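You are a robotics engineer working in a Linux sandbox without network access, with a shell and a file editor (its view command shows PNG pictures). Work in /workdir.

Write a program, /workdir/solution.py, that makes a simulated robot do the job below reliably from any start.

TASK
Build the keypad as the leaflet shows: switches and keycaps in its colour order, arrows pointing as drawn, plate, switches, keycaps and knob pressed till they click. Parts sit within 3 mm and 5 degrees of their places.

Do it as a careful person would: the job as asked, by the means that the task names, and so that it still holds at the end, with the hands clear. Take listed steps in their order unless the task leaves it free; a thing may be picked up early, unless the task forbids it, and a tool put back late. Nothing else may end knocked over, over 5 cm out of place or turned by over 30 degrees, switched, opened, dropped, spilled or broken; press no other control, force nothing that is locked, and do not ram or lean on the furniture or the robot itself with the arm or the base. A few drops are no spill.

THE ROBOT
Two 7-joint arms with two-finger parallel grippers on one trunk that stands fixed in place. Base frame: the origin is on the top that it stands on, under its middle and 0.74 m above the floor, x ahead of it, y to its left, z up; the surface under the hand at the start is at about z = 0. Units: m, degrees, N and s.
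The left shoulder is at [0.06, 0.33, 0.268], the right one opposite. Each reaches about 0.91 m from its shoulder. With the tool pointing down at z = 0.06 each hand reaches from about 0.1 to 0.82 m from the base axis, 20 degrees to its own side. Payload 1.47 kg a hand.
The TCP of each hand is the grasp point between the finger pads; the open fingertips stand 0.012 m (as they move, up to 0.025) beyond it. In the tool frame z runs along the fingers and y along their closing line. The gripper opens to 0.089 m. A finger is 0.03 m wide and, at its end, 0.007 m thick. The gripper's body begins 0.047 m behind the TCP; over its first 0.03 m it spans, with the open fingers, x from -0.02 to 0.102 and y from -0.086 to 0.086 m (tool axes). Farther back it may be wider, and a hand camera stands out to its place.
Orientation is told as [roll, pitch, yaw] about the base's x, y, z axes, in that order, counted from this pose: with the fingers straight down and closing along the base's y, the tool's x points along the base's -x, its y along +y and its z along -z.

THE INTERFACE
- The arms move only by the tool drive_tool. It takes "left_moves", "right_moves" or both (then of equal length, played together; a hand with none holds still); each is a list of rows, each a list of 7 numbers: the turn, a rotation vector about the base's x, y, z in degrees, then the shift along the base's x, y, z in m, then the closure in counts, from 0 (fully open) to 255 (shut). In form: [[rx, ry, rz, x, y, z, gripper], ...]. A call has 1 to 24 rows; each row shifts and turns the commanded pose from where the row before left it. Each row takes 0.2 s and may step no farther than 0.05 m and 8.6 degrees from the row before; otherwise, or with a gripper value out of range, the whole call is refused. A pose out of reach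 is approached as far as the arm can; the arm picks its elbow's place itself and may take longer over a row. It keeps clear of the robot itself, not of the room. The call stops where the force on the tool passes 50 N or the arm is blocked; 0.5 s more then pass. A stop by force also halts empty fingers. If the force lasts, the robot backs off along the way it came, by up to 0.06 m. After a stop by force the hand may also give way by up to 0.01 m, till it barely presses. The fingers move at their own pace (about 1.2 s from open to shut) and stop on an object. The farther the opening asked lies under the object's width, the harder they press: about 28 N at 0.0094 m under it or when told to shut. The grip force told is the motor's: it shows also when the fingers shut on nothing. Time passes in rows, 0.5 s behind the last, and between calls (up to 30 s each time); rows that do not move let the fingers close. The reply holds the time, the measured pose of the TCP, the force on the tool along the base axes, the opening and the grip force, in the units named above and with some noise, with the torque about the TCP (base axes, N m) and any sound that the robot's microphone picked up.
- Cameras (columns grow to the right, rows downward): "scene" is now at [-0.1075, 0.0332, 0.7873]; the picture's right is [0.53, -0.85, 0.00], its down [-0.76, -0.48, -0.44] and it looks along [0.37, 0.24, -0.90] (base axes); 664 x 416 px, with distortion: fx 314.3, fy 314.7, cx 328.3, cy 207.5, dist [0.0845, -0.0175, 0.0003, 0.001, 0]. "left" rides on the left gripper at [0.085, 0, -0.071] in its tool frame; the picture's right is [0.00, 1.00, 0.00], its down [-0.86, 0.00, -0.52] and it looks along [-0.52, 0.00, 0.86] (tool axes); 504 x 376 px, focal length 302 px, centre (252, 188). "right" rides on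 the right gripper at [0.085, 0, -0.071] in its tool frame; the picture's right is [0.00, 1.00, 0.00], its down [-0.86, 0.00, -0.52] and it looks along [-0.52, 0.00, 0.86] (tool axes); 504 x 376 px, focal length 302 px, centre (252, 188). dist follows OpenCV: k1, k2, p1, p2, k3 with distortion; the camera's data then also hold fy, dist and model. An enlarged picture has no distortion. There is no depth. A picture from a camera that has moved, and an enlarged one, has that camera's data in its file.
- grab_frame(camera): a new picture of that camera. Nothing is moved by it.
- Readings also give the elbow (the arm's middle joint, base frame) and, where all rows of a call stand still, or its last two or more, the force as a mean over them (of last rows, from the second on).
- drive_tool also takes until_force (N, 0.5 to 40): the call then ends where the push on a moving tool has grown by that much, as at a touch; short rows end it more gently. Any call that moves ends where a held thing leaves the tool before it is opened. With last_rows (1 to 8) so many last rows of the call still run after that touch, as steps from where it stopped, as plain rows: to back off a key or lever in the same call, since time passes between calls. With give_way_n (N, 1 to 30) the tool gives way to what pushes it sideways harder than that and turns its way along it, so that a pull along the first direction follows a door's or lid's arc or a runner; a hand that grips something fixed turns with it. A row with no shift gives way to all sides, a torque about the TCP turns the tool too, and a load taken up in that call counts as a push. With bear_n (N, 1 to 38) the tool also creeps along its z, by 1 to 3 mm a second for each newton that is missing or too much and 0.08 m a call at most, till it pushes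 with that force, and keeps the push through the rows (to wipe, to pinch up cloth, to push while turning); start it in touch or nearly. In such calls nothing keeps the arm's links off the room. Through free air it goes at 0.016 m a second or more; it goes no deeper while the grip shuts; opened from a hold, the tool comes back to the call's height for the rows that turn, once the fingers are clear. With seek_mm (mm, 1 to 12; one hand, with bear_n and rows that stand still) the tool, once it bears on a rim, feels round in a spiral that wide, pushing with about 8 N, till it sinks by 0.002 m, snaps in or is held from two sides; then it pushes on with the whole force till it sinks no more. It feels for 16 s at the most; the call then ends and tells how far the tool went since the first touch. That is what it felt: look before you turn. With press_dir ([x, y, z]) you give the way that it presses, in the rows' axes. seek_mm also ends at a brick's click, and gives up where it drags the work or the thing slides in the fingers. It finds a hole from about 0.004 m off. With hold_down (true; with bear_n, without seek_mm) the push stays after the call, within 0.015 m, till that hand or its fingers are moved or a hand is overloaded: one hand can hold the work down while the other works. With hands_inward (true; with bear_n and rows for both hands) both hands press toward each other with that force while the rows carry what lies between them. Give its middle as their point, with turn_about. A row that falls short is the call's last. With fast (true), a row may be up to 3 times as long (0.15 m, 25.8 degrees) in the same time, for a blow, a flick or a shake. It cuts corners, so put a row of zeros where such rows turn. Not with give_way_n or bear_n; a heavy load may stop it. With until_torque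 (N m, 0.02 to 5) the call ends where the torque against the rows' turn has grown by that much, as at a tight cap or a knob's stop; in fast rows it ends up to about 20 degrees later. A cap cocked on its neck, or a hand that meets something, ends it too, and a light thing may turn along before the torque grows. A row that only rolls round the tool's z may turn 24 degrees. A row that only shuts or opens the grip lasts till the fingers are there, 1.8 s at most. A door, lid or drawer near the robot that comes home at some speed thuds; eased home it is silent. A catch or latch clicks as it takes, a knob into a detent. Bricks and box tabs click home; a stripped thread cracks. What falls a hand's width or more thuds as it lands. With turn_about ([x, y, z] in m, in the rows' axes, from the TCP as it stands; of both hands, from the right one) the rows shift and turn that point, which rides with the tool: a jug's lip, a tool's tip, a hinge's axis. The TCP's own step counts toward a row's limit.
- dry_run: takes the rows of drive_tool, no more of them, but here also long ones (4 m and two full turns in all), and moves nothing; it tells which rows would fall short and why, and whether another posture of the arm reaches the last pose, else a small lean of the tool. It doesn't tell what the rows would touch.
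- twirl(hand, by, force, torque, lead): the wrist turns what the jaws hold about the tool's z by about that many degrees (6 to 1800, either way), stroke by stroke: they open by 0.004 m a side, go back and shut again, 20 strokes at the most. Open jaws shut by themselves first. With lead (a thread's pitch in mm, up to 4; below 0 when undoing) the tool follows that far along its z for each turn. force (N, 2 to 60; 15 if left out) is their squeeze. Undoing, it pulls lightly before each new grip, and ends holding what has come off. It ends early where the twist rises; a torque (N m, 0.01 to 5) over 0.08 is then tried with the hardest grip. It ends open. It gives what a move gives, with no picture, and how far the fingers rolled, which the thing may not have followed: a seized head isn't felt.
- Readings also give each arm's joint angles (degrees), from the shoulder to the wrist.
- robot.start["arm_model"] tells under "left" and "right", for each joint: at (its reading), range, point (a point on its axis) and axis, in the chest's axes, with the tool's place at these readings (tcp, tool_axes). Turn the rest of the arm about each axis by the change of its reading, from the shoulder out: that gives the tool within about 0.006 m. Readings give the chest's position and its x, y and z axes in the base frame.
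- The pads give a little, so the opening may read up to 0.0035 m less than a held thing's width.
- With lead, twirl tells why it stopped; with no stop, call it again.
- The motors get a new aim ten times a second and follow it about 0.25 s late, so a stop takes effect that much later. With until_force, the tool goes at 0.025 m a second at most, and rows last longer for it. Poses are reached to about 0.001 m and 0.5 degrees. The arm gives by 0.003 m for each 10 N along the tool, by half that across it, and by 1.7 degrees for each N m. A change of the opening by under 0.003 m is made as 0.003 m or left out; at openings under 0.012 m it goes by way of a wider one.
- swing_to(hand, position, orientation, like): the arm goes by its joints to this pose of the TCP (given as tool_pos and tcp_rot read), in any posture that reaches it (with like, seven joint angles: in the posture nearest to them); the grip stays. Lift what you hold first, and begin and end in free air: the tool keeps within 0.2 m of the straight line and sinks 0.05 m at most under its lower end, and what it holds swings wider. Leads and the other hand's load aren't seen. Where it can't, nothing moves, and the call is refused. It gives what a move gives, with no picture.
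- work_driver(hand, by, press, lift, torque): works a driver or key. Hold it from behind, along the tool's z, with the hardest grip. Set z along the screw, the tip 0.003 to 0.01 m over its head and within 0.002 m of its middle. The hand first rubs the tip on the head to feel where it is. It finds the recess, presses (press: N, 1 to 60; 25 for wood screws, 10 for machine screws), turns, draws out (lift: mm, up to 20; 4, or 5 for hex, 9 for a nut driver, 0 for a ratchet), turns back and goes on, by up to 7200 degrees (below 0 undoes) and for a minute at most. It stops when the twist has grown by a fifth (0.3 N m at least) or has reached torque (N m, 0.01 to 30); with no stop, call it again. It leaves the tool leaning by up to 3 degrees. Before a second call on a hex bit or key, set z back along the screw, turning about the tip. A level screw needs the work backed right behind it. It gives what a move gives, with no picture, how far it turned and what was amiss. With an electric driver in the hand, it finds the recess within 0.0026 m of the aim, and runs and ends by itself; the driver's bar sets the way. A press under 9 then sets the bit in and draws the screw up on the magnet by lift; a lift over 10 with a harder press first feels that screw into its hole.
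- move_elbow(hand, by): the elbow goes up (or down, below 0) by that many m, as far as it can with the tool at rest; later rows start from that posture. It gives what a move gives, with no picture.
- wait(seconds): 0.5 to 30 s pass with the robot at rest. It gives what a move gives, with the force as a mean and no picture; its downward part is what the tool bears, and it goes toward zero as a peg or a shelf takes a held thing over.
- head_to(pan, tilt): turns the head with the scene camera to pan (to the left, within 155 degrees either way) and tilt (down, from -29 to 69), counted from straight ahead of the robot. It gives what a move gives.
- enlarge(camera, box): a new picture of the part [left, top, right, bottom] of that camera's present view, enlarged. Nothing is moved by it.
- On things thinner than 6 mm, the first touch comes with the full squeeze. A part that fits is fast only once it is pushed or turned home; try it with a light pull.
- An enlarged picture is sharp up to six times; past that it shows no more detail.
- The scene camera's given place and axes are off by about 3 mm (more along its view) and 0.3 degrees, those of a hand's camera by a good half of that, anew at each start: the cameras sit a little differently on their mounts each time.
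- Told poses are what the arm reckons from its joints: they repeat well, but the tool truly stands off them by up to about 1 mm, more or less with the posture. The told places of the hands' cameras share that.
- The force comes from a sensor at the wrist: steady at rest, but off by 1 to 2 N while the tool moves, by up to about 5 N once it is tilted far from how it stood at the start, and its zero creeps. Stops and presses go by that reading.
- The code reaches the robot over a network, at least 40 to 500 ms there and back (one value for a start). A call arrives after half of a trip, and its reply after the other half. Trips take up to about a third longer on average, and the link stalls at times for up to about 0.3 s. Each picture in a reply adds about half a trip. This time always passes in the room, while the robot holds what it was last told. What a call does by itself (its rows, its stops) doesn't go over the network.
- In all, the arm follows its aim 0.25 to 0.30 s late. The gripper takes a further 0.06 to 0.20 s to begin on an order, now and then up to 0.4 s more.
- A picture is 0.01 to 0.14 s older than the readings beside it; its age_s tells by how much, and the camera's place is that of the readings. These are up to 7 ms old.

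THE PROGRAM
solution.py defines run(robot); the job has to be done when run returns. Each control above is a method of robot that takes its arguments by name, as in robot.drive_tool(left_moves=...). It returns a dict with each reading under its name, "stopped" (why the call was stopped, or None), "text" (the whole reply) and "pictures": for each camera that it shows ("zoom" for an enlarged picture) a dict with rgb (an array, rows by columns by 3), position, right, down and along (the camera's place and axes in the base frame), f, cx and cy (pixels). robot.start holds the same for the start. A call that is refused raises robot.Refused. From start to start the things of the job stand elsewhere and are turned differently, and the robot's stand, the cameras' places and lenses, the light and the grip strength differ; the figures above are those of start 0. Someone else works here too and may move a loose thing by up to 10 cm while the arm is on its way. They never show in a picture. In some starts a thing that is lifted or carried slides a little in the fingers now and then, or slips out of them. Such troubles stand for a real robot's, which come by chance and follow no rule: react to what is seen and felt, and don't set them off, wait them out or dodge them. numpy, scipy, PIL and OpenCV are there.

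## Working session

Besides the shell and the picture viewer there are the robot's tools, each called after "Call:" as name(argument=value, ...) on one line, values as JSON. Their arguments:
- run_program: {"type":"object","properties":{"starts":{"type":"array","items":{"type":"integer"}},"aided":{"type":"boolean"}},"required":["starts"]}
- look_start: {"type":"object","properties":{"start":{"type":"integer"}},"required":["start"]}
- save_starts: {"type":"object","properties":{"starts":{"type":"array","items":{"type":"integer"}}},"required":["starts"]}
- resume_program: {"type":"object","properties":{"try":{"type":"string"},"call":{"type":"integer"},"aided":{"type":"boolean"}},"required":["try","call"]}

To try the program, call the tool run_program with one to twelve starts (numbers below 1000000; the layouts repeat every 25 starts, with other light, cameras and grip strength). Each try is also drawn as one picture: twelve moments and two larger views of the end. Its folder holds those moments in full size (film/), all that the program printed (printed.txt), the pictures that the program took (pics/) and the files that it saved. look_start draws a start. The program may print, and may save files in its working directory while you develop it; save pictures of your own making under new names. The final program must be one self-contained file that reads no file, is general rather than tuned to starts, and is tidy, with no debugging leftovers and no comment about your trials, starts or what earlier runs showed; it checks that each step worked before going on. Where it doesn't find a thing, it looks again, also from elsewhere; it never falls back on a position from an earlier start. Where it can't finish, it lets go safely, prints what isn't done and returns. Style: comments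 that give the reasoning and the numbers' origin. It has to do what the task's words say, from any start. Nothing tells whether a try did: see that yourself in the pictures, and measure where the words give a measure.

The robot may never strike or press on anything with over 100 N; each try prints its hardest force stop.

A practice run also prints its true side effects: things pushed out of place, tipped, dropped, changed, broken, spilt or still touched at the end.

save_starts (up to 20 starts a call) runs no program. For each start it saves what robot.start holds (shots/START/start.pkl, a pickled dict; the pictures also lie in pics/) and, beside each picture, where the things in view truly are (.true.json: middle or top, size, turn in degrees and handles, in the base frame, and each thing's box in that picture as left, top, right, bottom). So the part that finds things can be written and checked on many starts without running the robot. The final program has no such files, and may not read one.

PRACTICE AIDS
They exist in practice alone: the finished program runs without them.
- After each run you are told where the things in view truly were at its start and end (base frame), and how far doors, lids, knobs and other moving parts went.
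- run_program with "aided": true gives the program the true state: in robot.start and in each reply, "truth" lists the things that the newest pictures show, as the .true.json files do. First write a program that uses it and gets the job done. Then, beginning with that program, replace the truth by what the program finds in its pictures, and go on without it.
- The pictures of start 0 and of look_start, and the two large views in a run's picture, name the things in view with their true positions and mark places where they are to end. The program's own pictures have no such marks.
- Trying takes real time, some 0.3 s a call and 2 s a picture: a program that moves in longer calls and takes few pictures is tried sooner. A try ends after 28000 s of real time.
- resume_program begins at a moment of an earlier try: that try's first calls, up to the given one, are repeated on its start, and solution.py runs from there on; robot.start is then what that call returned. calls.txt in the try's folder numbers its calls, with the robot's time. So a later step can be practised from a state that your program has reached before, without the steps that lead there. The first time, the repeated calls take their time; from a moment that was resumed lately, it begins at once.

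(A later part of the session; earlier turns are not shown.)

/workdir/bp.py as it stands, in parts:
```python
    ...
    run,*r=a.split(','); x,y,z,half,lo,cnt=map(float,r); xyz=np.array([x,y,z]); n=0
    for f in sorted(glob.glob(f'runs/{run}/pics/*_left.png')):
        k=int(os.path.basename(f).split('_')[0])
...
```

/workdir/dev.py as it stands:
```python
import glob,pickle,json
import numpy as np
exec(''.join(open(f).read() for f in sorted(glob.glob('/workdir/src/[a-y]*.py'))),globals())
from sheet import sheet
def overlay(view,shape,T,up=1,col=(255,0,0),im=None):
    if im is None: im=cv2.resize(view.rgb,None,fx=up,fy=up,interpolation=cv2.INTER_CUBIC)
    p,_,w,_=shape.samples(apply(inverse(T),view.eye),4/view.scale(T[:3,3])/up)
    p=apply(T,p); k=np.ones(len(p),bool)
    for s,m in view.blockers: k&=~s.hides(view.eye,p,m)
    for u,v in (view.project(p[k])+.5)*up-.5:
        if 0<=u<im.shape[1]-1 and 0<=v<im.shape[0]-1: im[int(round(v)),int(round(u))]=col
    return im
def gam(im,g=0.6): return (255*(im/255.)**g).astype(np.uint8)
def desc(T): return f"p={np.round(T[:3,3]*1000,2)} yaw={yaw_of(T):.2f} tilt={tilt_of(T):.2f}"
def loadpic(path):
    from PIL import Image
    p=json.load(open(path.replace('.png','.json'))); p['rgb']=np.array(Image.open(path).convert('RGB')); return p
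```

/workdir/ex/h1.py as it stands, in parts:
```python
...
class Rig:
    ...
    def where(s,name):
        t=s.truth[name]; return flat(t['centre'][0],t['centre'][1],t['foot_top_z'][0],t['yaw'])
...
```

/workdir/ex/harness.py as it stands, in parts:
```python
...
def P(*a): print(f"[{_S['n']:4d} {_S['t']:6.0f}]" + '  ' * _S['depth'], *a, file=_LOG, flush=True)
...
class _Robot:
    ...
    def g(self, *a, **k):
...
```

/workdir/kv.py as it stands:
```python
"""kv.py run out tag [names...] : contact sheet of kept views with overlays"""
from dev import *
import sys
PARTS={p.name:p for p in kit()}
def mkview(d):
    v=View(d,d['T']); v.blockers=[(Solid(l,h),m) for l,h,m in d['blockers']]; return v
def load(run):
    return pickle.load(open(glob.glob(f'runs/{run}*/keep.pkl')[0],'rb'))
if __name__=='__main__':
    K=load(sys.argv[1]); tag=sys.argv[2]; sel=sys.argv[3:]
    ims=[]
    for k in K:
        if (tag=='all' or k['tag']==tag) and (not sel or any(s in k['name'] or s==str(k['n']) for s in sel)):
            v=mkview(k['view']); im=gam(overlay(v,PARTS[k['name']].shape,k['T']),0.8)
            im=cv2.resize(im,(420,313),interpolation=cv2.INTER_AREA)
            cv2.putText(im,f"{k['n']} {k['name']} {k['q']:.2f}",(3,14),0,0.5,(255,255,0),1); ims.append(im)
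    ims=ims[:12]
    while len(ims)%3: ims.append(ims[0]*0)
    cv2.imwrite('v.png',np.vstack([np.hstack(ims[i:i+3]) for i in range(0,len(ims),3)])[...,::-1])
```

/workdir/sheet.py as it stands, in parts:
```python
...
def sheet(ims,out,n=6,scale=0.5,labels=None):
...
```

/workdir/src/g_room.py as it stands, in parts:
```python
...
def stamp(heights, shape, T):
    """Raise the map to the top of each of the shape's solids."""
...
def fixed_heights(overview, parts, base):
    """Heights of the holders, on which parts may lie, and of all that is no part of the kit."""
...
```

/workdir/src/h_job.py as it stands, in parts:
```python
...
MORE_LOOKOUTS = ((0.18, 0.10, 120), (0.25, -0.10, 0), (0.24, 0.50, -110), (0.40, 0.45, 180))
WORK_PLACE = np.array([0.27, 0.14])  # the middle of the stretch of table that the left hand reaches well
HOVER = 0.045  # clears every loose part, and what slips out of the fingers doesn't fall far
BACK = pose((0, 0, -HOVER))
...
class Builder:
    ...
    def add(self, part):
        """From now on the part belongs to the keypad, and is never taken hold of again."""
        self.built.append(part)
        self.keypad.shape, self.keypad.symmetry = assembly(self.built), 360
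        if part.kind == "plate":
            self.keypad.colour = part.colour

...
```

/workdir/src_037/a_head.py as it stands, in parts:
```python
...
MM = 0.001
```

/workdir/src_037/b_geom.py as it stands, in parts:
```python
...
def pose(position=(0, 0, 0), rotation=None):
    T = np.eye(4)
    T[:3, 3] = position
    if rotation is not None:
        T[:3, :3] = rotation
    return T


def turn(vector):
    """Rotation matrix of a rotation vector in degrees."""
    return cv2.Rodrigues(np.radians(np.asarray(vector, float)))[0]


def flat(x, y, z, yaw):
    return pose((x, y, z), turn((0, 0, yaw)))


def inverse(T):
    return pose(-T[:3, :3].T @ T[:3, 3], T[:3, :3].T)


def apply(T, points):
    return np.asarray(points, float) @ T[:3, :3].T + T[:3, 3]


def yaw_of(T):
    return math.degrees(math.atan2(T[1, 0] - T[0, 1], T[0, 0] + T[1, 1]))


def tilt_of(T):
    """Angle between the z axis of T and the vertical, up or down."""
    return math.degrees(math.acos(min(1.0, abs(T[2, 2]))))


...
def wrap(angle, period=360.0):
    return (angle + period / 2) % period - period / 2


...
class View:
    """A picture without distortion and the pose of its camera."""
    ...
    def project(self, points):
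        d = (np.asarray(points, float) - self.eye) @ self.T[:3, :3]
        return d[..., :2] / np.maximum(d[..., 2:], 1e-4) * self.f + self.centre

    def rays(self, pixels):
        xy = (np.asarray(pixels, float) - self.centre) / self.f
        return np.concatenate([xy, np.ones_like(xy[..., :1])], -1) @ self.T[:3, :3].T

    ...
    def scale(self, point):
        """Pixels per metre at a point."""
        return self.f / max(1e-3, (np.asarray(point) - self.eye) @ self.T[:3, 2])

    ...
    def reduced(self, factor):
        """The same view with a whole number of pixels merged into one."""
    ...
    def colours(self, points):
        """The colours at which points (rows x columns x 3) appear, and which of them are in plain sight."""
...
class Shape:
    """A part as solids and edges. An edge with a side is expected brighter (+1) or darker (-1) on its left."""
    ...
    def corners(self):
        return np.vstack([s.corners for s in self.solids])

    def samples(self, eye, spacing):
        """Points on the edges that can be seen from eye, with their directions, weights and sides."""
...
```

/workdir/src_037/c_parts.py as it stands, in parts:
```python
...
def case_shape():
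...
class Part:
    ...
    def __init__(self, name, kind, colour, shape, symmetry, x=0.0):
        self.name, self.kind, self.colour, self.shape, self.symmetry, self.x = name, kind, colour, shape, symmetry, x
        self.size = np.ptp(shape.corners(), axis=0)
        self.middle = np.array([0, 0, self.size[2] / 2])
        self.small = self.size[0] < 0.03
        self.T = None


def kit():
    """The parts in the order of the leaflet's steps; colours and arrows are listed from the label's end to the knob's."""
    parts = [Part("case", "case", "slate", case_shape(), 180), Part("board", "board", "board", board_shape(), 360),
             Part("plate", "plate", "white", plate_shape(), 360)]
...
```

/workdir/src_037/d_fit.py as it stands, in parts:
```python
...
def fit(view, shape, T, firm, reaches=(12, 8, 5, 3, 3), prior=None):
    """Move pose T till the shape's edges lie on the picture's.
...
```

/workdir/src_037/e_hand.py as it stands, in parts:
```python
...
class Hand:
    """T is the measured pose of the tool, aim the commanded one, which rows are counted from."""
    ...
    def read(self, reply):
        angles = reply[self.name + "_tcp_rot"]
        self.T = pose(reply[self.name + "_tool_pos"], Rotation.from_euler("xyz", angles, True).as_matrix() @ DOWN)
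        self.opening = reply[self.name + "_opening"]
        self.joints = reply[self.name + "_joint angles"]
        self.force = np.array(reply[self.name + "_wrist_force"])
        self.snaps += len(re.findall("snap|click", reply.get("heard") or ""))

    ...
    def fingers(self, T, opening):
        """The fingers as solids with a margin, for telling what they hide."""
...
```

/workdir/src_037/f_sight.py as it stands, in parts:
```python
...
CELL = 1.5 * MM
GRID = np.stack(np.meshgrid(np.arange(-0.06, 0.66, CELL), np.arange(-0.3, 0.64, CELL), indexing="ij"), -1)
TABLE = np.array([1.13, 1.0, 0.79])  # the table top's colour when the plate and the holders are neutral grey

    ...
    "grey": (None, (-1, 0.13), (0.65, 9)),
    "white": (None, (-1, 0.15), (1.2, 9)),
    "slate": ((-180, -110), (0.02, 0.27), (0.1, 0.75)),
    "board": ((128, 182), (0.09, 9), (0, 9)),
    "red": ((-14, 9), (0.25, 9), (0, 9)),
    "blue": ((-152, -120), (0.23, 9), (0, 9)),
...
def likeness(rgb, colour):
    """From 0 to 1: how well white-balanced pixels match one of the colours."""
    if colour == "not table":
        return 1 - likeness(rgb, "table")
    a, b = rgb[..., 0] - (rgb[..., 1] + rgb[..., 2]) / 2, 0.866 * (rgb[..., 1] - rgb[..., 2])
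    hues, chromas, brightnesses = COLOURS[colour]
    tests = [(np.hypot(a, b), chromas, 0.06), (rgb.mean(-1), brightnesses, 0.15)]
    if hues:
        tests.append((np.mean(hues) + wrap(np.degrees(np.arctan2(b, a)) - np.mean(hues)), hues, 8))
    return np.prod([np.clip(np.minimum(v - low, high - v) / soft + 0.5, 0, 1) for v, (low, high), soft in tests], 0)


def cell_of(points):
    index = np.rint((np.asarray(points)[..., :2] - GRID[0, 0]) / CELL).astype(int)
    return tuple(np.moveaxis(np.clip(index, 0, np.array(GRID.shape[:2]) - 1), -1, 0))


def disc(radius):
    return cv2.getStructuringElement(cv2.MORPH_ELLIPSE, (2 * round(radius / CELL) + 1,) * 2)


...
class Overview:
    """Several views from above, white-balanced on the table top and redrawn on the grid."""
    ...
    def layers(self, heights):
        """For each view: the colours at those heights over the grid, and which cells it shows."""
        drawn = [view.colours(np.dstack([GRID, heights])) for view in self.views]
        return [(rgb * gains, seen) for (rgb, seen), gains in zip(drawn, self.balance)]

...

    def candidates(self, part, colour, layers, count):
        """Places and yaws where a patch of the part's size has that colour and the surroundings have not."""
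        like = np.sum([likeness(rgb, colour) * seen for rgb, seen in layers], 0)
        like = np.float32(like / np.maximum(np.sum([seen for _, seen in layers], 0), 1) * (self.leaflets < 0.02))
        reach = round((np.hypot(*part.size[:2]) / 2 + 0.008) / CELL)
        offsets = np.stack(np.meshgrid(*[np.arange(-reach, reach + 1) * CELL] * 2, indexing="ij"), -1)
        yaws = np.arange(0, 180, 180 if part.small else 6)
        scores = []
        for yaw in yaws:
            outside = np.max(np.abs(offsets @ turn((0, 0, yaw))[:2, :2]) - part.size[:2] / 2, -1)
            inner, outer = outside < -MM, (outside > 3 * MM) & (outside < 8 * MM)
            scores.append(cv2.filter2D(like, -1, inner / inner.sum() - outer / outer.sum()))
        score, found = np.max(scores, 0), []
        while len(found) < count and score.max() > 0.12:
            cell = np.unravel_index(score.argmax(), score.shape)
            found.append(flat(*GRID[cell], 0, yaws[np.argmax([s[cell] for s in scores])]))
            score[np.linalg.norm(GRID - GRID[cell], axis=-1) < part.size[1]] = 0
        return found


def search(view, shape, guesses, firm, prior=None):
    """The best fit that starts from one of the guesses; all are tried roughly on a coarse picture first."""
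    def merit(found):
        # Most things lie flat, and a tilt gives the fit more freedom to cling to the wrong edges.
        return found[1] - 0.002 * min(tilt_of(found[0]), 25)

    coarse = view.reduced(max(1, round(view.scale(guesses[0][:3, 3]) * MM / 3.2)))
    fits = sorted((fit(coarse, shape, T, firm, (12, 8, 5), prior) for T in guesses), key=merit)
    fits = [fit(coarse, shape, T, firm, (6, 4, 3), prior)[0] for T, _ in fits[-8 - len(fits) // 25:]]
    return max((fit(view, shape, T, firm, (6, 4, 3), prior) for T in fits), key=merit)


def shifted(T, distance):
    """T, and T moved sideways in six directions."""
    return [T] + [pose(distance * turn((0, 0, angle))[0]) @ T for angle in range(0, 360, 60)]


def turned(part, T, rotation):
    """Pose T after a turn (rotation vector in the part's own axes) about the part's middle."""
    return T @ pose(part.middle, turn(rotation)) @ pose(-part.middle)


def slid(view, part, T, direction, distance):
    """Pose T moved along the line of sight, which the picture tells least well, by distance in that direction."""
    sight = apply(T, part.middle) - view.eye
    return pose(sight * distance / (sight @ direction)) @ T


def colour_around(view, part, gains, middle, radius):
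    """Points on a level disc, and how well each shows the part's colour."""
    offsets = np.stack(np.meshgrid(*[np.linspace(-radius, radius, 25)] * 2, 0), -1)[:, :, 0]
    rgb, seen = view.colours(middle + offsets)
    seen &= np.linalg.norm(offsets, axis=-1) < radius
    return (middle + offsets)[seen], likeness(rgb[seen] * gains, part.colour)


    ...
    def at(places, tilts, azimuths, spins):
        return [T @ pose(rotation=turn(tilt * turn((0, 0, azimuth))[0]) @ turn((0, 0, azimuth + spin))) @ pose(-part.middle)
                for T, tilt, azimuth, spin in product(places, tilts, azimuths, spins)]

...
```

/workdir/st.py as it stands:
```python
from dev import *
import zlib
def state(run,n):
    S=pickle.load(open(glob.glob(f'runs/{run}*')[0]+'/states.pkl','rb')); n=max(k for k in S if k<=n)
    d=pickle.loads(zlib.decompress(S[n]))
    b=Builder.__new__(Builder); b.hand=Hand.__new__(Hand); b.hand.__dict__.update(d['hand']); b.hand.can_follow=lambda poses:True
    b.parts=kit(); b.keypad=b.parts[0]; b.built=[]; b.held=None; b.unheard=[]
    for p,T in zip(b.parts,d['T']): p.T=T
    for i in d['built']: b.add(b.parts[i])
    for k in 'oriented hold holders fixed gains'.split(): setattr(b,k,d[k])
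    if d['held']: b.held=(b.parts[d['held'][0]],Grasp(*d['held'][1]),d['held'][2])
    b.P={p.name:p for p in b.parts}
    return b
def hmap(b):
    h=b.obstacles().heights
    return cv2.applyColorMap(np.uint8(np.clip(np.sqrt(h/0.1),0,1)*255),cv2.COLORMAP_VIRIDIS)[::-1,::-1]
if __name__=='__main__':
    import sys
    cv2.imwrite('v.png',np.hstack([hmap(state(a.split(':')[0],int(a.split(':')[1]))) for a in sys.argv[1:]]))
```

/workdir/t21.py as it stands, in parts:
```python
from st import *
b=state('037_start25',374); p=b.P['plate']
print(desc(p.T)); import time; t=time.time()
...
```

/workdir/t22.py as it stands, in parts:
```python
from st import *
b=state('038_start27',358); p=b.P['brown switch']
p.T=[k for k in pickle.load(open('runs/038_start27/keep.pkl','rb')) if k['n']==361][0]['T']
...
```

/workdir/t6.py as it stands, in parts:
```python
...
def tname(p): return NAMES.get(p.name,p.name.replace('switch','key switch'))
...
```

```bash
cd /workdir && python3 - <<'EOF'
p='src/f_sight.py'; s=open(p).read()
def rep(a,b,n=1):
    global s
    assert s.count(a)==n,(a,s.count(a))
    s=s.replace(a,b)
rep('''    "slate":''','''    "black": (None, (-1, 0.08), (-1, 0.55)),
    "slate":''')
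old=s[s.index('def search('):s.index('def shifted(')]
rep(old,'''def search(view, shape, guesses, firm, prior=None, bonus=lambda T: 0):
    """The best fit that starts from one of the guesses; all are tried roughly on a coarse picture first."""
    def merit(found):
        # Most things lie flat, and a tilt gives the fit more freedom to cling to the wrong edges.
        return found[1] - 0.002 * min(tilt_of(found[0]), 25) + bonus(found[0])

    coarse = view.reduced(max(1, round(view.scale(guesses[0][:3, 3]) * MM / 3.2)))
    fits = sorted((fit(coarse, shape, T, firm, (12, 8, 5), prior) for T in guesses), key=merit)
    fits = [fit(coarse, shape, T, firm, (6, 4, 3), prior)[0] for T, _ in fits[-8 - len(fits) // 25:]]
    return max((fit(view, shape, T, firm, (6, 4, 3), prior) for T in fits), key=merit)


''')
old=s[s.index('def colour_around('):]
rep(old,'''def lying_at(part, places, tilts, azimuths, yaws):
    """Poses of the part with its middle at one of the places, turned by a yaw and then tipped in some direction."""
    return [T @ pose(rotation=turn(tilt * turn((0, 0, azimuth))[0]) @ turn((0, 0, yaw))) @ pose(-part.middle)
            for T, tilt, azimuth, yaw in product(places, tilts, azimuths, yaws)]


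class Silhouette:
    """Where a view shows a small part's colour, and the black of a switch's base, within 28 mm of a point."""

    def __init__(self, view, part, gains, point):
        sight = point - view.eye
        axes = Rotation.align_vectors([sight], [view.T[:3, 2]])[0].as_matrix() @ view.T[:3, :3]
        redrawn = dict(rgb=np.zeros((112, 112)), f=np.linalg.norm(sight) / (0.5 * MM), cx=56, cy=56)
        self.part, self.point, self.view = part, point, View(redrawn, pose(view.eye, axes))
        rgb, seen = view.colours(view.eye + self.view.rays(np.dstack(np.meshgrid(range(112), range(112)))))
        rgb = cv2.blur(rgb, (3, 3)) * gains
        self.like = np.float32(np.dstack([np.where(seen, likeness(rgb, colour), 0.3) for colour in (part.colour, "black")]))

    def painted(self, T):
        """The same two layers as the part at T would show them."""
        masks, height = np.zeros_like(self.like), apply(inverse(T), self.view.eye)[2]
        for solid in sorted(self.part.shape.solids, key=lambda solid: -abs(solid.high[0, 2] + solid.low[0, 2] - 2 * height)):
            black = self.part.kind == "switch" and solid.high[0, 2] < 5.5 * MM
            hull = cv2.convexHull(np.int32(np.rint(self.view.project(apply(T, solid.corners)))))
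            cv2.fillConvexPoly(masks, hull, (0, 1) if black else (1, 0))
        return masks

    def agreement(self, T):
        """Up to 1 if the part at T covers just what has its colours; below 0 within a larger thing of its colour."""
        masks = self.painted(T)
        areas = masks.sum((0, 1)) + 1
        colour, black = (masks * self.like).sum((0, 1)) / areas
        around = cv2.dilate(masks.max(2), np.ones((17, 17))) - cv2.dilate(masks.max(2), np.ones((3, 3)))
        share = max(0.5, areas[0] / areas.sum())
        return share * colour + (1 - share) * black - np.sum(around * self.like[..., 0]) / areas.sum()

    def guesses(self, tilts, count):
        """The poses with those tilts that cover the colours best, each slid to its best place within 12 mm."""
        yaws = range(0, min(self.part.symmetry, 90), 30 if any(tilts) else 10)
        found = []
        for T in lying_at(self.part, [pose(self.point)], tilts, [0], [0]):
            for azimuth, yaw in product(range(0, 360, 15 if any(tilts) else 360), yaws):
                U = turned(self.part, flat(*self.point, azimuth) @ pose(-self.point) @ T, (0, 0, yaw))
                scores = cv2.matchTemplate(self.like - 0.3, self.painted(U)[24:88, 24:88] * np.float32((1, 0.6)), cv2.TM_CCORR)
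                _, score, _, shift = cv2.minMaxLoc(scores)
                found.append((score, pose(self.view.T[:3, :2] @ np.subtract(shift, 24) * 0.5 * MM) @ U))
        return [T for _, T in sorted(found, key=lambda entry: -entry[0])[:count]]


def recognise_small(view, silhouette, last):
    """The pose and the quality of a small part's best fit, however it lies; last is a hint."""
    part = silhouette.part

    def best(guesses, firm):
        return search(view, part.shape, guesses, firm, None, lambda T: 0.4 * silhouette.agreement(T))

    upright = silhouette.guesses([0], 9)
    if max(map(silhouette.agreement, upright)) < -0.1 or silhouette.like[..., 0].sum() < 0.3 * np.sum(silhouette.like[..., 0] == 0.3) + 20:
        return upright[0], 0.0
    fits = [best([T for U in upright for T in shifted(U, 2 * MM)[::2]], (10, 10, 2, 1.5, 1.5, 20))]
    if last is not None:
        fits.append(best(shifted(last, 2.5 * MM), (8, 8, 3, 5, 5, 8)))
    if max(quality for _, quality in fits) < 0.88:
        fits += [best(silhouette.guesses(tilts, 30), (4, 4, 3, 12, 12, 15)) for tilts in ((15, 30), (45, 62, 80, 98), (115, 135, 155, 178))]
    # A tumbled part is rare, so it has to fit clearly better.
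    found = max(fits, key=lambda f: f[1] + 0.4 * silhouette.agreement(f[0]) - np.interp(-f[0][2, 2], (-1, -0.99, -0.7), (0, 0.03, 0.06)))
    # The outline doesn't tell where a keycap's arrow points, nor which way up the knob is: the arrow and the bore do.
    rotations = {"cap": [(0, 0, yaw) for yaw in range(0, 360, 90)], "knob": [(0, 0, 0), (180, 0, 0)]}.get(part.kind)
    if rotations:
        fits = [fit(view, part.shape, turned(part, found[0], rotation), (3, 3, 2, 3, 3, 3), (8, 5, 3, 3)) for rotation in rotations]
        found = max(fits, key=lambda other: other[1] - 0.03 * other[0][2, 2])
    return found
''')
open('/tmp/f_new.py','w').write(s)
EOF
cat > t23.py <<'EOF'
from kv import *
import time,sys
exec(open('/tmp/f_new.py').read())
D=[k for k in pickle.load(open('/tmp/ds.pkl','rb')) if PARTS[k['name']].small]
sel=[k for k in D if (k['run'].startswith('038') and (k['T'][2,2]<.8 or k['q']<.75) and .05<k['T'][0,3]<.47 and k['T'][1,3]>-.12)]
ims=[];lab=[]
for k in sel:
    p=PARTS[k['name']]; v=mkview(k['view']); t=time.time(); mid=apply(k['T'],p.middle)
    if mid[2]>.02: mid=apply(slid(v,p,k['T'],(0,0,1),.028-mid[2]),p.middle)
    S=Silhouette(v,p,k['gains'],mid); T,q=recognise_small(v,S,None); a=S.agreement(T)
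    tl=lambda T: math.degrees(math.acos(T[2,2]))
    print(k['run'][-2:],k['n'],k['name'],'old %.2f t%.0f'%(k['q'],tl(k['T'])),'new %.2f t%.0f a%.2f low %.1f'%(q,tl(T),a,apply(T,p.shape.corners())[:,2].min()/MM),'%.1fs'%(time.time()-t))
    if q<.8 or abs(tl(T)-tl(k['T']))>10: ims.append(gam(overlay(v,p.shape,T),.8)); lab.append(f"{k['run'][-2:]}:{k['n']} {q:.2f} {a:.2f}")
sheet(ims[:16],'v.png',4,.62,lab[:16])
EOF
python3 t23.py
```

```text
26 28 yellow switch old 0.35 t95 new 0.28 t1 a0.83 low 1.3 1.9s
26 339 brown switch old 0.61 t111 new 0.84 t144 a0.85 low 20.0 1.9s
26 343 brown switch old 0.54 t118 new 0.93 t144 a0.84 low 18.9 1.9s
26 384 brown switch old 0.67 t110 new 0.83 t144 a0.84 low 20.0 1.9s
26 388 brown switch old 0.58 t129 new 0.92 t144 a0.75 low 18.6 1.9s
26 632 brown switch old 0.64 t111 new 0.81 t144 a0.85 low 20.1 1.8s
26 636 brown switch old 0.93 t144 new 0.93 t144 a0.82 low 18.8 1.8s
26 640 brown switch old 0.90 t144 new 0.90 t144 a0.84 low 19.0 1.8s
26 710 brown switch old 0.61 t112 new 0.83 t144 a0.85 low 20.4 1.8s
26 714 brown switch old 0.80 t144 new 0.85 t146 a0.74 low 18.6 1.9s
26 732 brown switch old 0.64 t62 new 0.64 t62 a0.83 low 5.8 1.8s
27 29 yellow switch old 0.41 t90 new 0.25 t1 a0.84 low 8.7 1.9s
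27 246 blue switch old 0.75 t82 new 0.92 t99 a0.73 low 1.8 1.8s
27 249 blue switch old 0.72 t99 new 0.72 t99 a0.64 low 1.3 1.7s
27 253 blue switch old 0.93 t98 new 0.94 t98 a0.82 low 1.6 1.8s
27 330 brown switch old 0.85 t62 new 0.85 t62 a0.86 low 17.8 1.8s
27 334 brown switch old 0.55 t49 new 0.82 t62 a0.82 low 16.3 1.9s
27 353 brown switch old 0.86 t62 new 0.86 t62 a0.83 low 17.7 1.9s
27 357 brown switch old 0.90 t62 new 0.82 t62 a0.79 low 16.3 1.8s
27 361 brown switch old 0.89 t62 new 0.89 t62 a0.77 low 16.5 1.8s
27 390 brown switch old 0.81 t76 new 0.81 t76 a0.86 low 18.5 1.8s
27 393 brown switch old 0.81 t76 new 0.81 t76 a0.89 low 16.1 1.8s
27 396 brown switch old 0.81 t76 new 0.81 t76 a0.91 low 16.2 1.8s
27 426 brown switch old 0.80 t78 new 0.81 t78 a0.86 low 18.2 1.8s
27 431 brown switch old 0.85 t78 new 0.84 t78 a0.85 low 16.2 1.8s
27 435 brown switch old 0.80 t77 new 0.80 t77 a0.88 low 15.6 1.8s
27 463 brown switch old 0.78 t80 new 0.78 t80 a0.86 low 17.3 1.8s
27 467 brown switch old 0.87 t80 new 0.88 t80 a0.78 low 15.8 1.8s
27 471 brown switch old 0.78 t80 new 0.78 t80 a0.91 low 15.5 1.8s
27 572 yellow switch old 0.54 t87 new 0.92 t1 a0.17 low 4.1 0.2s
27 700 green keycap old 0.91 t177 new 0.91 t177 a0.94 low 0.5 1.7s
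27 704 green keycap old 0.84 t180 new 0.84 t180 a0.83 low 0.2 1.7s
27 722 green keycap old 0.79 t103 new 0.79 t103 a0.67 low 0.1 1.7s
27 825 orange keycap old 0.47 t110 new 0.43 t70 a0.70 low -2.7 1.7s
30 392 red switch old 0.80 t99 new 0.80 t99 a0.70 low 6.5 1.8s
30 396 red switch old 0.87 t99 new 0.88 t99 a0.74 low 6.2 1.8s
```

View /workdir/v.png

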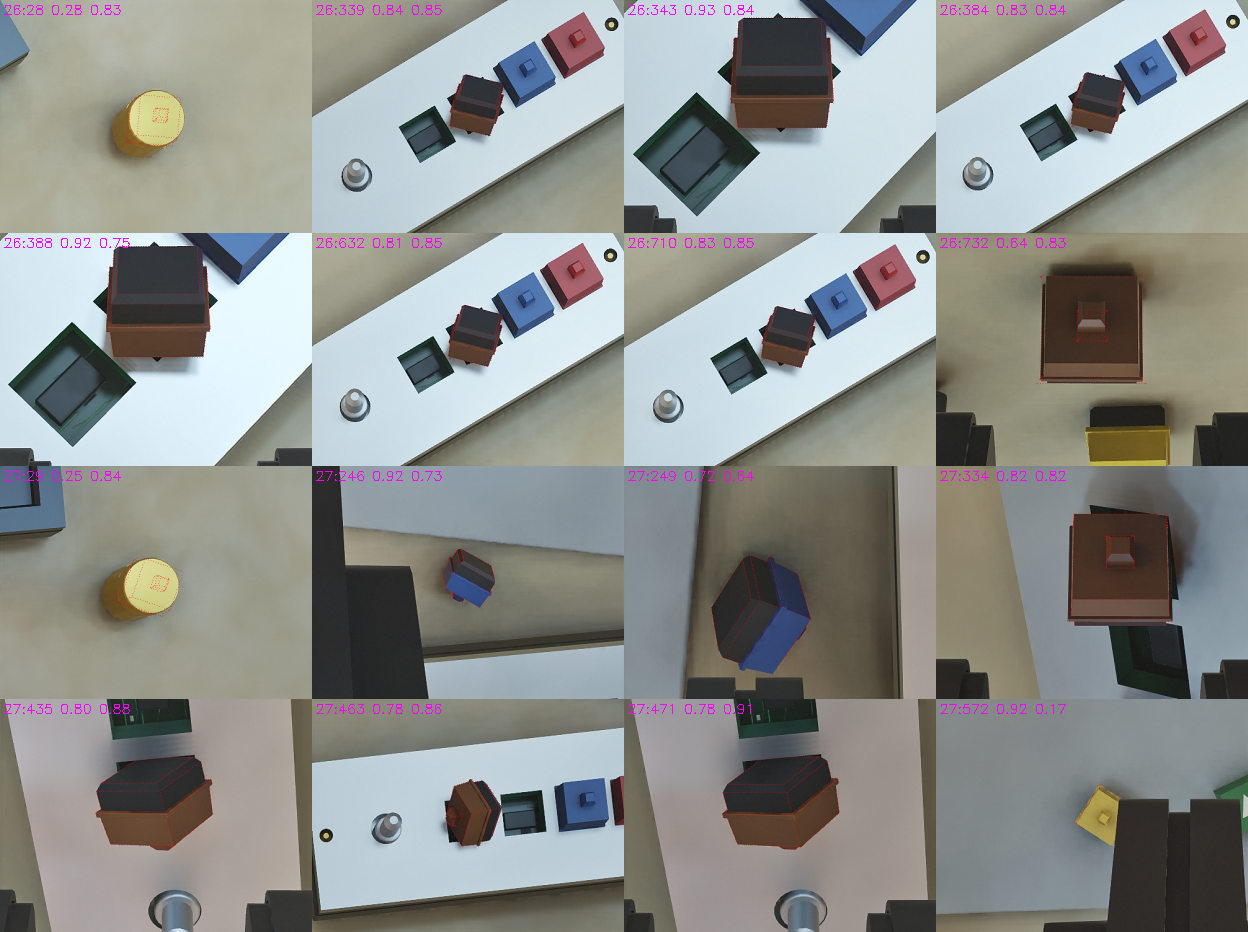

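```bash
cd /workdir && cp /tmp/f_new.py src/f_sight.py && python3 - <<'EOF'
p='src/f_sight.py'; s=open(p).read()
def rep(a,b,n=1):
    global s
    assert s.count(a)==n,(a,s.count(a))
    s=s.replace(a,b)
old=s[s.index('    def candidates('):s.index('def search(')]
rep(old,'''    def patches_like(self, part, colour, layers):
        """For each yaw and cell: how well a patch of the part's size has that colour while its surroundings have not."""
        like = np.sum([likeness(rgb, colour) * seen for rgb, seen in layers], 0)
        like = np.float32(like / np.maximum(np.sum([seen for _, seen in layers], 0), 1))
        reach = round((np.hypot(*part.size[:2]) / 2 + 0.008) / CELL)
        offsets = np.stack(np.meshgrid(*[np.arange(-reach, reach + 1) * CELL] * 2, indexing="ij"), -1)
        for yaw in range(0, 180, 180 if part.small else 6):
            outside = np.max(np.abs(offsets @ turn((0, 0, yaw))[:2, :2]) - part.size[:2] / 2, -1)
            inner, outer = outside < -MM, (outside > 3 * MM) & (outside < 8 * MM)
            yield yaw, cv2.filter2D(like, -1, inner / inner.sum() - outer / outer.sum())

    def edges_like(self, part):
        """For each yaw and cell: how well the edges in the view from nearest above run like those of a long part."""
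        field, nearest = np.zeros(GRID.shape[:2], np.complex64), np.full(GRID.shape[:2], np.inf)
        for view, (rgb, seen) in zip(self.views, self.layers(np.full(GRID.shape[:2], 0.015))):
            # Doubling the gradient's angle makes steps up and steps down count alike.
            doubled = ((cv2.Sobel(rgb, -1, 0, 1) + 1j * cv2.Sobel(rgb, -1, 1, 0)) ** 2).sum(2)
            distance = np.where(ndimage.minimum_filter(seen, 5), np.linalg.norm(GRID - view.eye[:2], axis=-1), np.inf)
            field = np.where(distance < nearest, doubled / (np.abs(doubled) + 0.3), field)
            nearest = np.minimum(nearest, distance)
        points, along, weight, _ = part.shape.samples(np.array([0, 0, 0.4]), CELL)
        reach = round(np.hypot(*part.size[:2]) / 2 / CELL) + 1
        for yaw in range(0, part.symmetry, 4):
            R, kernel = turn((0, 0, yaw))[:2], np.zeros((2 * reach + 1,) * 2, np.complex64)
            np.add.at(kernel, tuple(np.rint(R @ points.T / CELL).astype(int) + reach), -weight * ((1, 1j) @ R @ along.T) ** 2)
            yield yaw, sum(cv2.filter2D(np.float32(f(field)), -1, f(kernel) / weight.sum()) for f in (np.real, np.imag))

    def candidates(self, part, scores, count):
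        """The places and yaws with the best scores. Near to where the part was last known, less will do."""
        score, yaws = np.zeros((2, *GRID.shape[:2]))
        for yaw, other in scores:
            score, yaws = np.maximum(score, other), np.where(other > score, yaw, yaws)
        if part.lost is not None:
            score *= 1 + 2 * np.exp(-np.sum((GRID - part.lost) ** 2, -1) / 0.15 ** 2)
        # The leaflet shows pictures of the parts, and the shelves behind it hold packs of many colours.
        score[(self.leaflets > 0.02) | (np.linalg.norm(GRID - WORK_PLACE, axis=-1) > 0.47)] = 0
        found = []
        while len(found) < count and score.max() > 0.12:
            cell = np.unravel_index(score.argmax(), score.shape)
            found.append(flat(*GRID[cell], 0, yaws[cell]))
            score[np.linalg.norm(GRID - GRID[cell], axis=-1) < min(part.size[1], 0.025)] = 0
        return found


''')
rep('''TABLE = np.array''','''WORK_PLACE = np.array([0.27, 0.14])  # the middle of the stretch of table that the left hand reaches well
TABLE = np.array''')
old=s[s.index('class Silhouette:'):]
rep(old,'''class Silhouette:
    """Where a view shows a small part's colour, and the black of a switch's base, within 28 mm of a point."""

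    def __init__(self, view, part, gains, point):
        sight = point - view.eye
        axes = Rotation.align_vectors([sight], [view.T[:3, 2]])[0].as_matrix() @ view.T[:3, :3]
        redrawn = dict(rgb=np.zeros((112, 112)), f=np.linalg.norm(sight) / (0.5 * MM), cx=56, cy=56)
        self.part, self.point, self.view = part, point, View(redrawn, pose(view.eye, axes))
        rgb, seen = view.colours(view.eye + self.view.rays(np.dstack(np.meshgrid(range(112), range(112)))))
        rgb, self.seen = cv2.blur(rgb, (3, 3)) * gains, np.float32(seen)[..., None]
        self.like = np.float32(np.dstack([likeness(rgb, colour) for colour in (part.colour, "black")])) * self.seen

    def painted(self, T):
        """The same two layers as the part at T would show them."""
        masks, height = np.zeros_like(self.like), apply(inverse(T), self.view.eye)[2]
        for solid in sorted(self.part.shape.solids, key=lambda solid: -abs(solid.high[0, 2] + solid.low[0, 2] - 2 * height)):
            black = self.part.kind == "switch" and solid.high[0, 2] < 5.5 * MM
            hull = cv2.convexHull(np.int32(np.rint(self.view.project(apply(T, solid.corners)))))
            cv2.fillConvexPoly(masks, hull, (0, 1) if black else (1, 0))
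        return masks

    def shares(self, masks):
        """How much of each layer has its colour in the view; at least half of it has to be in sight."""
        return (masks * self.like).sum((0, 1)) / ((masks * self.seen).sum((0, 1)).clip(masks.sum((0, 1)) / 2) + 1)

    def agreement(self, T):
        """Up to 1 if the part at T covers just what has its colours; 0 or less within a larger thing of its colour."""
        masks = self.painted(T)
        area = masks.sum() + 1
        coloured = max(0.5, masks[..., 0].sum() / area)
        around = cv2.dilate(masks.max(2), np.ones((17, 17))) - cv2.dilate(masks.max(2), np.ones((3, 3)))
        return self.shares(masks) @ (coloured, 1 - coloured) - np.sum(around * self.like[..., 0]) / area

    def supports(self, T):
        return self.shares(self.painted(T))[0] > 0.2 and self.agreement(T) > 0.15

    def guesses(self, tilts, count):
        """The poses with those tilts that cover the colours best, each slid to its best place within 12 mm."""
        part, found = self.part, []
        azimuths, yaws = (range(0, 360, 15), range(0, min(part.symmetry, 90), 30)) if any(tilts) else ([0], range(0, 90, 10))
        for azimuth, yaw in product(azimuths, yaws):
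            for T in lying_at(part, [flat(*self.point, azimuth)], tilts, [0], [yaw]):
                template = self.painted(T)[24:88, 24:88] * np.float32((1, 0.6))
                _, score, _, shift = cv2.minMaxLoc(cv2.matchTemplate(self.like - 0.3 * self.seen, template, cv2.TM_CCORR))
                found.append((score, pose(self.view.T[:3, :2] @ np.subtract(shift, 24) * 0.5 * MM) @ T))
        return [T for _, T in sorted(found, key=lambda entry: -entry[0])[:count]]


def recognise_small(view, silhouette, last):
    """The pose and the quality of a small part's best fit, however it lies; last is a hint."""
    def best(guesses, firm):
        return search(view, part.shape, guesses, firm, None, lambda T: 0.4 * silhouette.agreement(T))

    def merit(found):
        # A tumbled part is rare, so it has to fit clearly better.
        return found[1] + 0.4 * silhouette.agreement(found[0]) - np.interp(-found[0][2, 2], (-1, -0.99, -0.7), (0, 0.03, 0.06))

    part, upright = silhouette.part, silhouette.guesses([0], 9)
    if silhouette.like[..., 0].sum() < 30 or max(map(silhouette.agreement, upright)) < -0.1:
        return upright[0], 0.0
    fits = [best([T for U in upright for T in shifted(U, 2 * MM)[::2]], (10, 10, 2, 1.5, 1.5, 20))]
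    if last is not None:
        fits.append(best(shifted(last, 2.5 * MM), (8, 8, 3, 5, 5, 8)))
    if max(fits, key=merit)[1] < 0.88:
        fits += [best(silhouette.guesses(tilts, 30), (4, 4, 3, 12, 12, 15)) for tilts in ((15, 30), (45, 62, 80, 98), (115, 135, 155, 178))]
    found = max(fits, key=merit)
    # The outline doesn't tell where a keycap's arrow points, nor which way up the knob is: the arrow and the bore do.
    rotations = {"cap": [(0, 0, yaw) for yaw in range(0, 360, 90)], "knob": [(0, 0, 0), (180, 0, 0)]}.get(part.kind)
    if rotations:
        fits = [fit(view, part.shape, turned(part, found[0], rotation), (3, 3, 2, 3, 3, 3), (8, 5, 3, 3)) for rotation in rotations]
        found = max(fits, key=lambda other: other[1] - 0.03 * other[0][2, 2])
    return found


def recognise_long(view, part, place, last):
    """The pose and the quality of a long part's best fit with its middle near place; last is a hint."""
    near, yaws = shifted(place, 2.5 * MM) + shifted(place, 6 * MM)[1:], range(0, part.symmetry, 180)
    # Each stage is tried if the fit so far is under its first number, and wins if it is better by the second.
    stages = ((0.75, 0, near, [0], [0], 1.5), (0.85, 0.03, near[:1], (8, 20), range(0, 360, 45), 8),
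              (0.78, 0.03, near[7:], (12, 25, 38), range(0, 360, 45), 10))
    found = (place, 0.0) if last is None else search(view, part.shape, shifted(last, 2.5 * MM), (8, 8, 3, 5, 5, 8))
    for enough, margin, places, tilts, azimuths, firm in stages:
        if found[1] < enough:
            other = search(view, part.shape, lying_at(part, places, tilts, azimuths, yaws), (10, 10, 6, firm, firm, 20))
            found = other if other[1] >= found[1] + margin else found
    return found
''')
open(p,'w').write(s)

p='src/c_parts.py'; s=open(p).read()
rep('''        self.T = None
''','''        self.T = None
        self.lost = None  # where it was when it was last missed

    def lose(self, T=None):
        self.T, self.lost = None, (self.T if T is None else T)[:2, 3]
''')
open(p,'w').write(s)
EOF
cat > t24.py <<'EOF'
# candidates for long parts on stored surveys
from kv import *
import os,time
def views(run,nums):
    V=[]
    for n in nums:
        p=loadpic(f'runs/{run}/pics/{n:03d}_left.png'); v=View(p); V.append(v)
    return V
from st import state
for run,nums,call,name,true in (('038_start33',None,175,'plate',(.36,.128)),('037_start25',None,362,'plate',(.345,.333)),('037_start25',None,362,'case',(.370,.168)),('038_start26',None,700,'case',(.269,.158)),('038_start27',None,820,'case',(.204,.165)),('038_start30',None,500,'red switch',(.438,.199)),('038_start30',None,140,'board',(.15,0)),('038_start27',None,820,'orange keycap',(.128,.143))):
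    b=state(run,call); p=b.P[name]; p.lost=None
    fs=sorted(glob.glob(f'runs/{run}/pics/*_left.png')); lo={'038_start33':150,'037_start25':345,'038_start26':640,'038_start27':860,'038_start30':470}[run]
    if name=='board': lo=5
    nums=[int(os.path.basename(f).split('_')[0]) for f in fs]; nums=[n for n in nums if n>=lo][:3] or nums[-3:]
    V=views(run,nums)
    for v in V: v.blockers=Hand.fingers(None,v.T@inverse(b.hand.told_mount),0 if lo>5 else .0888)
    O=Overview(V); L=O.layers(np.full(GRID.shape[:2],.007)); t=time.time()
    for how,sc in ([('edges',O.edges_like(p))] if not p.small else [('black',O.patches_like(p,'black',L))])+[(p.colour,O.patches_like(p,p.colour,L))]:
        sc=list(sc); M=np.max([s for _,s in sc],0)
        c=O.candidates(p,sc,5); print(run[-2:],nums,name,how,[f"{np.linalg.norm(T[:2,3]-true)/MM:.0f}mm y{yaw_of(T):.0f} {M[cell_of(T[:3,3])]:.2f}" for T in c],'%.1fs'%(time.time()-t))
EOF
sed -i '/^WORK_PLACE/d' src/h_job.py; python3 t24.py
```

```text
33 [151, 156, 181] plate edges ['2mm y-136 0.70', '34mm y44 0.52', '36mm y-136 0.36', '54mm y-160 0.36', '67mm y44 0.28'] 2.6s
33 [151, 156, 181] plate white ['498mm y54 0.24', '512mm y90 0.20', '502mm y24 0.13'] 3.1s
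25 [347, 353, 357] plate edges ['2mm y-12 0.55', '163mm y180 0.44', '34mm y168 0.32', '162mm y0 0.31', '36mm y-8 0.31'] 2.6s
25 [347, 353, 357] plate white ['155mm y12 0.37', '139mm y6 0.35', '170mm y12 0.35', '187mm y12 0.30', '131mm y6 0.28'] 3.1s
25 [347, 353, 357] case edges ['3mm y180 0.48', '169mm y-12 0.34', '220mm y-96 0.29', '317mm y-88 0.28', '47mm y0 0.27'] 2.6s
25 [347, 353, 357] case slate ['423mm y96 0.32', '433mm y84 0.32', '407mm y90 0.31', '418mm y96 0.28', '397mm y90 0.27'] 3.1s
26 [644, 653, 658] case edges ['2mm y32 0.71', '35mm y-148 0.44', '26mm y-148 0.34', '405mm y0 0.32', '413mm y180 0.28'] 2.7s
26 [644, 653, 658] case white ['7mm y30 0.77', '21mm y30 0.56', '32mm y30 0.49', '47mm y30 0.42', '58mm y30 0.32'] 3.2s
27 [861, 874, 879] case edges ['2mm y8 0.53', '35mm y-176 0.32', '232mm y92 0.27', '27mm y-176 0.27', '194mm y92 0.24'] 2.7s
27 [861, 874, 879] case white ['7mm y6 0.64', '20mm y6 0.54', '45mm y6 0.45', '32mm y6 0.36', '59mm y102 0.32'] 3.2s
30 [470, 475, 479] red switch black ['134mm y0 0.72', '193mm y0 0.66', '154mm y0 0.62', '489mm y0 0.60', '172mm y0 0.58'] 0.1s
30 [470, 475, 479] red switch red ['416mm y0 0.63', '427mm y0 0.55', '399mm y0 0.50', '445mm y0 0.49', '439mm y0 0.38'] 0.2s
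30 [11, 18, 24] board edges ['5mm y-68 0.40', '118mm y-88 0.33', '238mm y0 0.28', '114mm y-84 0.27', '245mm y180 0.27'] 2.2s
30 [11, 18, 24] board board ['3mm y114 0.75', '23mm y114 0.57', '28mm y114 0.52', '48mm y120 0.34', '53mm y108 0.34'] 2.6s
27 [861, 874, 879] orange keycap black ['203mm y0 0.67', '188mm y0 0.62', '172mm y0 0.59', '220mm y0 0.57', '451mm y0 0.42'] 0.1s
27 [861, 874, 879] orange keycap orange ['538mm y0 0.62', '585mm y0 0.55', '561mm y0 0.52', '575mm y0 0.52', '548mm y0 0.51'] 0.1s
```

```bash
cd /workdir && python3 - <<'EOF'
p='src/f_sight.py'; s=open(p).read()
def rep(a,b,n=1):
    global s
    assert s.count(a)==n,(a,s.count(a))
    s=s.replace(a,b)
old=s[s.index('    def patches_like('):s.index('    def edges_like(')]
rep(old,'''    def patches_like(self, part, heights):
        """For each cell: how well a patch of a small part's size has its colour while the surroundings have not."""
        layers = self.layers(heights)
        like, black = (np.array([likeness(rgb, colour) * seen for rgb, seen in layers]) for colour in (part.colour, "black"))
        if part.kind == "switch":
            # Upside down, it shows little more than its black base.
            like = np.maximum(like, 0.6 * black * cv2.dilate(cv2.blur(like.max(0), (3, 3)), disc(0.008)))
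        like = np.float32(like.sum(0) / np.maximum(np.sum([seen for _, seen in layers], 0), 1))
        offsets = np.abs(np.arange(-14, 15)) * CELL
        outside = np.maximum.outer(offsets, offsets) - part.size[0] / 2
        inner, outer = outside < -MM, (outside > 3 * MM) & (outside < 8 * MM)
        yield 0, cv2.filter2D(like, -1, inner / inner.sum() - outer / outer.sum())

''')
rep('''    "slate": ((-180, -110), (0.02, 0.27), (0.1, 0.75)),
    "board": ((128, 182), (0.09, 9), (0, 9)),
''','')
rep('''    "white": (None, (-1, 0.15), (1.2, 9)),
''','')
rep('''    if colour == "not table":
        return 1 - likeness(rgb, "table")
''','')
open(p,'w').write(s)
EOF
cat > t25.py <<'EOF'
from t6 import *
from st import state
import os
for s in range(12):
    d,V,tr=load(s); O=Overview(V); out=[]; H,_=fixed_heights(O,[],np.array([.06,.33]))
    for p in kit():
        sc=list(O.patches_like(p,H+.007) if p.small else O.edges_like(p)); M=np.max([x for _,x in sc],0)
        c=O.candidates(p,sc,6); t=tr[tname(p)]
        e=[np.linalg.norm(T[:2,3]-t['centre'][:2])/MM for T in c]; k=int(np.argmin(e)) if e else -1
        o=max([M[cell_of(x[:3,3])] for i,x in enumerate(c) if i!=k],default=0)
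        if not p.small or k or e[k]>6: out.append(f"{p.name[:4]}:{k},{e[k]:.0f},{M[cell_of(c[k][:3,3])]:.2f}/{o:.2f}" +(f" y{wrap(yaw_of(c[k])-t['turn'],180):.0f}" if not p.small and 'turn' in t else '') if e else p.name+':NONE')
    print(s,' '.join(out))
for run,lo,call,name,true,lost in (('038_start30',470,500,'red switch',(.438,.199),(.342,.151)),('038_start27',860,820,'orange keycap',(.128,.143),(.183,.164)),('038_start26',640,700,'brown switch',(.264,.155),(.267,.157))):
    b=state(run,call); p=b.P[name]; p.lost=np.array(lost)
    fs=sorted(glob.glob(f'runs/{run}/pics/*_left.png')); V=[View(loadpic(f)) for f in fs if int(os.path.basename(f).split('_')[0])>=lo][:3]
    for v in V: v.blockers=Hand.fingers(None,v.T@inverse(b.hand.told_mount),0)
    O=Overview(V); g=b.holders.copy(); stamp(g,Shape().add(case_shape(),np.eye(4)),b.keypad.T); g[g>.01]=.021
    sc=list(O.patches_like(p,g+.007)); M=sc[0][1]
    print(name,[f"{np.linalg.norm(T[:2,3]-true)/MM:.0f}mm {M[cell_of(T[:3,3])]:.2f}" for T in O.candidates(p,sc,6)])
EOF
python3 t25.py
```

```text
0 case:1,3,0.47/0.53 boar:0,4,0.42/0.30 plat:0,0,0.90/0.58 yell:1,0,0.95/0.96
1 case:0,2,0.56/0.47 boar:0,3,0.56/0.37 plat:0,1,0.83/0.54 yell:1,1,0.98/0.98
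2 case:1,1,0.52/0.54 boar:0,4,0.33/0.32 plat:0,1,0.88/0.56 yell:1,2,0.94/1.00
3 case:0,1,0.58/0.48 boar:0,3,0.41/0.32 plat:0,2,0.82/0.54 yell:1,2,0.84/0.98 gree:0,6,0.83/0.61
4 case:0,2,0.54/0.53 boar:0,5,0.46/0.33 plat:0,1,0.87/0.55 knob:1,2,0.88/0.93
5 case:0,1,0.55/0.48 boar:0,5,0.40/0.34 plat:0,2,0.82/0.53
6 case:1,2,0.47/0.48 boar:0,2,0.49/0.31 plat:0,3,0.81/0.53 yell:1,3,0.86/0.98
7 case:0,1,0.54/0.53 boar:0,3,0.47/0.32 plat:0,1,0.88/0.55 yell:1,1,0.93/0.99
8 case:0,1,0.60/0.53 boar:0,2,0.49/0.38 plat:0,1,0.89/0.54 knob:1,4,0.92/0.96
9 case:0,2,0.60/0.53 boar:0,7,0.40/0.29 plat:0,1,0.88/0.53
10 case:1,1,0.45/0.46 boar:0,6,0.56/0.37 plat:0,1,0.80/0.52
11 case:1,1,0.44/0.52 boar:0,6,0.52/0.34 plat:0,1,0.88/0.54 knob:1,1,0.85/0.86
red switch ['3mm 0.32', '413mm 0.63', '424mm 0.56', '398mm 0.53', '441mm 0.49', '430mm 0.39']
orange keycap ['7mm 0.51', '538mm 0.62', '585mm 0.55', '561mm 0.52', '575mm 0.52', '548mm 0.51']
brown switch ['4mm 0.66', '440mm 0.40', '230mm 0.30', '138mm 0.18', '460mm 0.33', '222mm 0.23']
```

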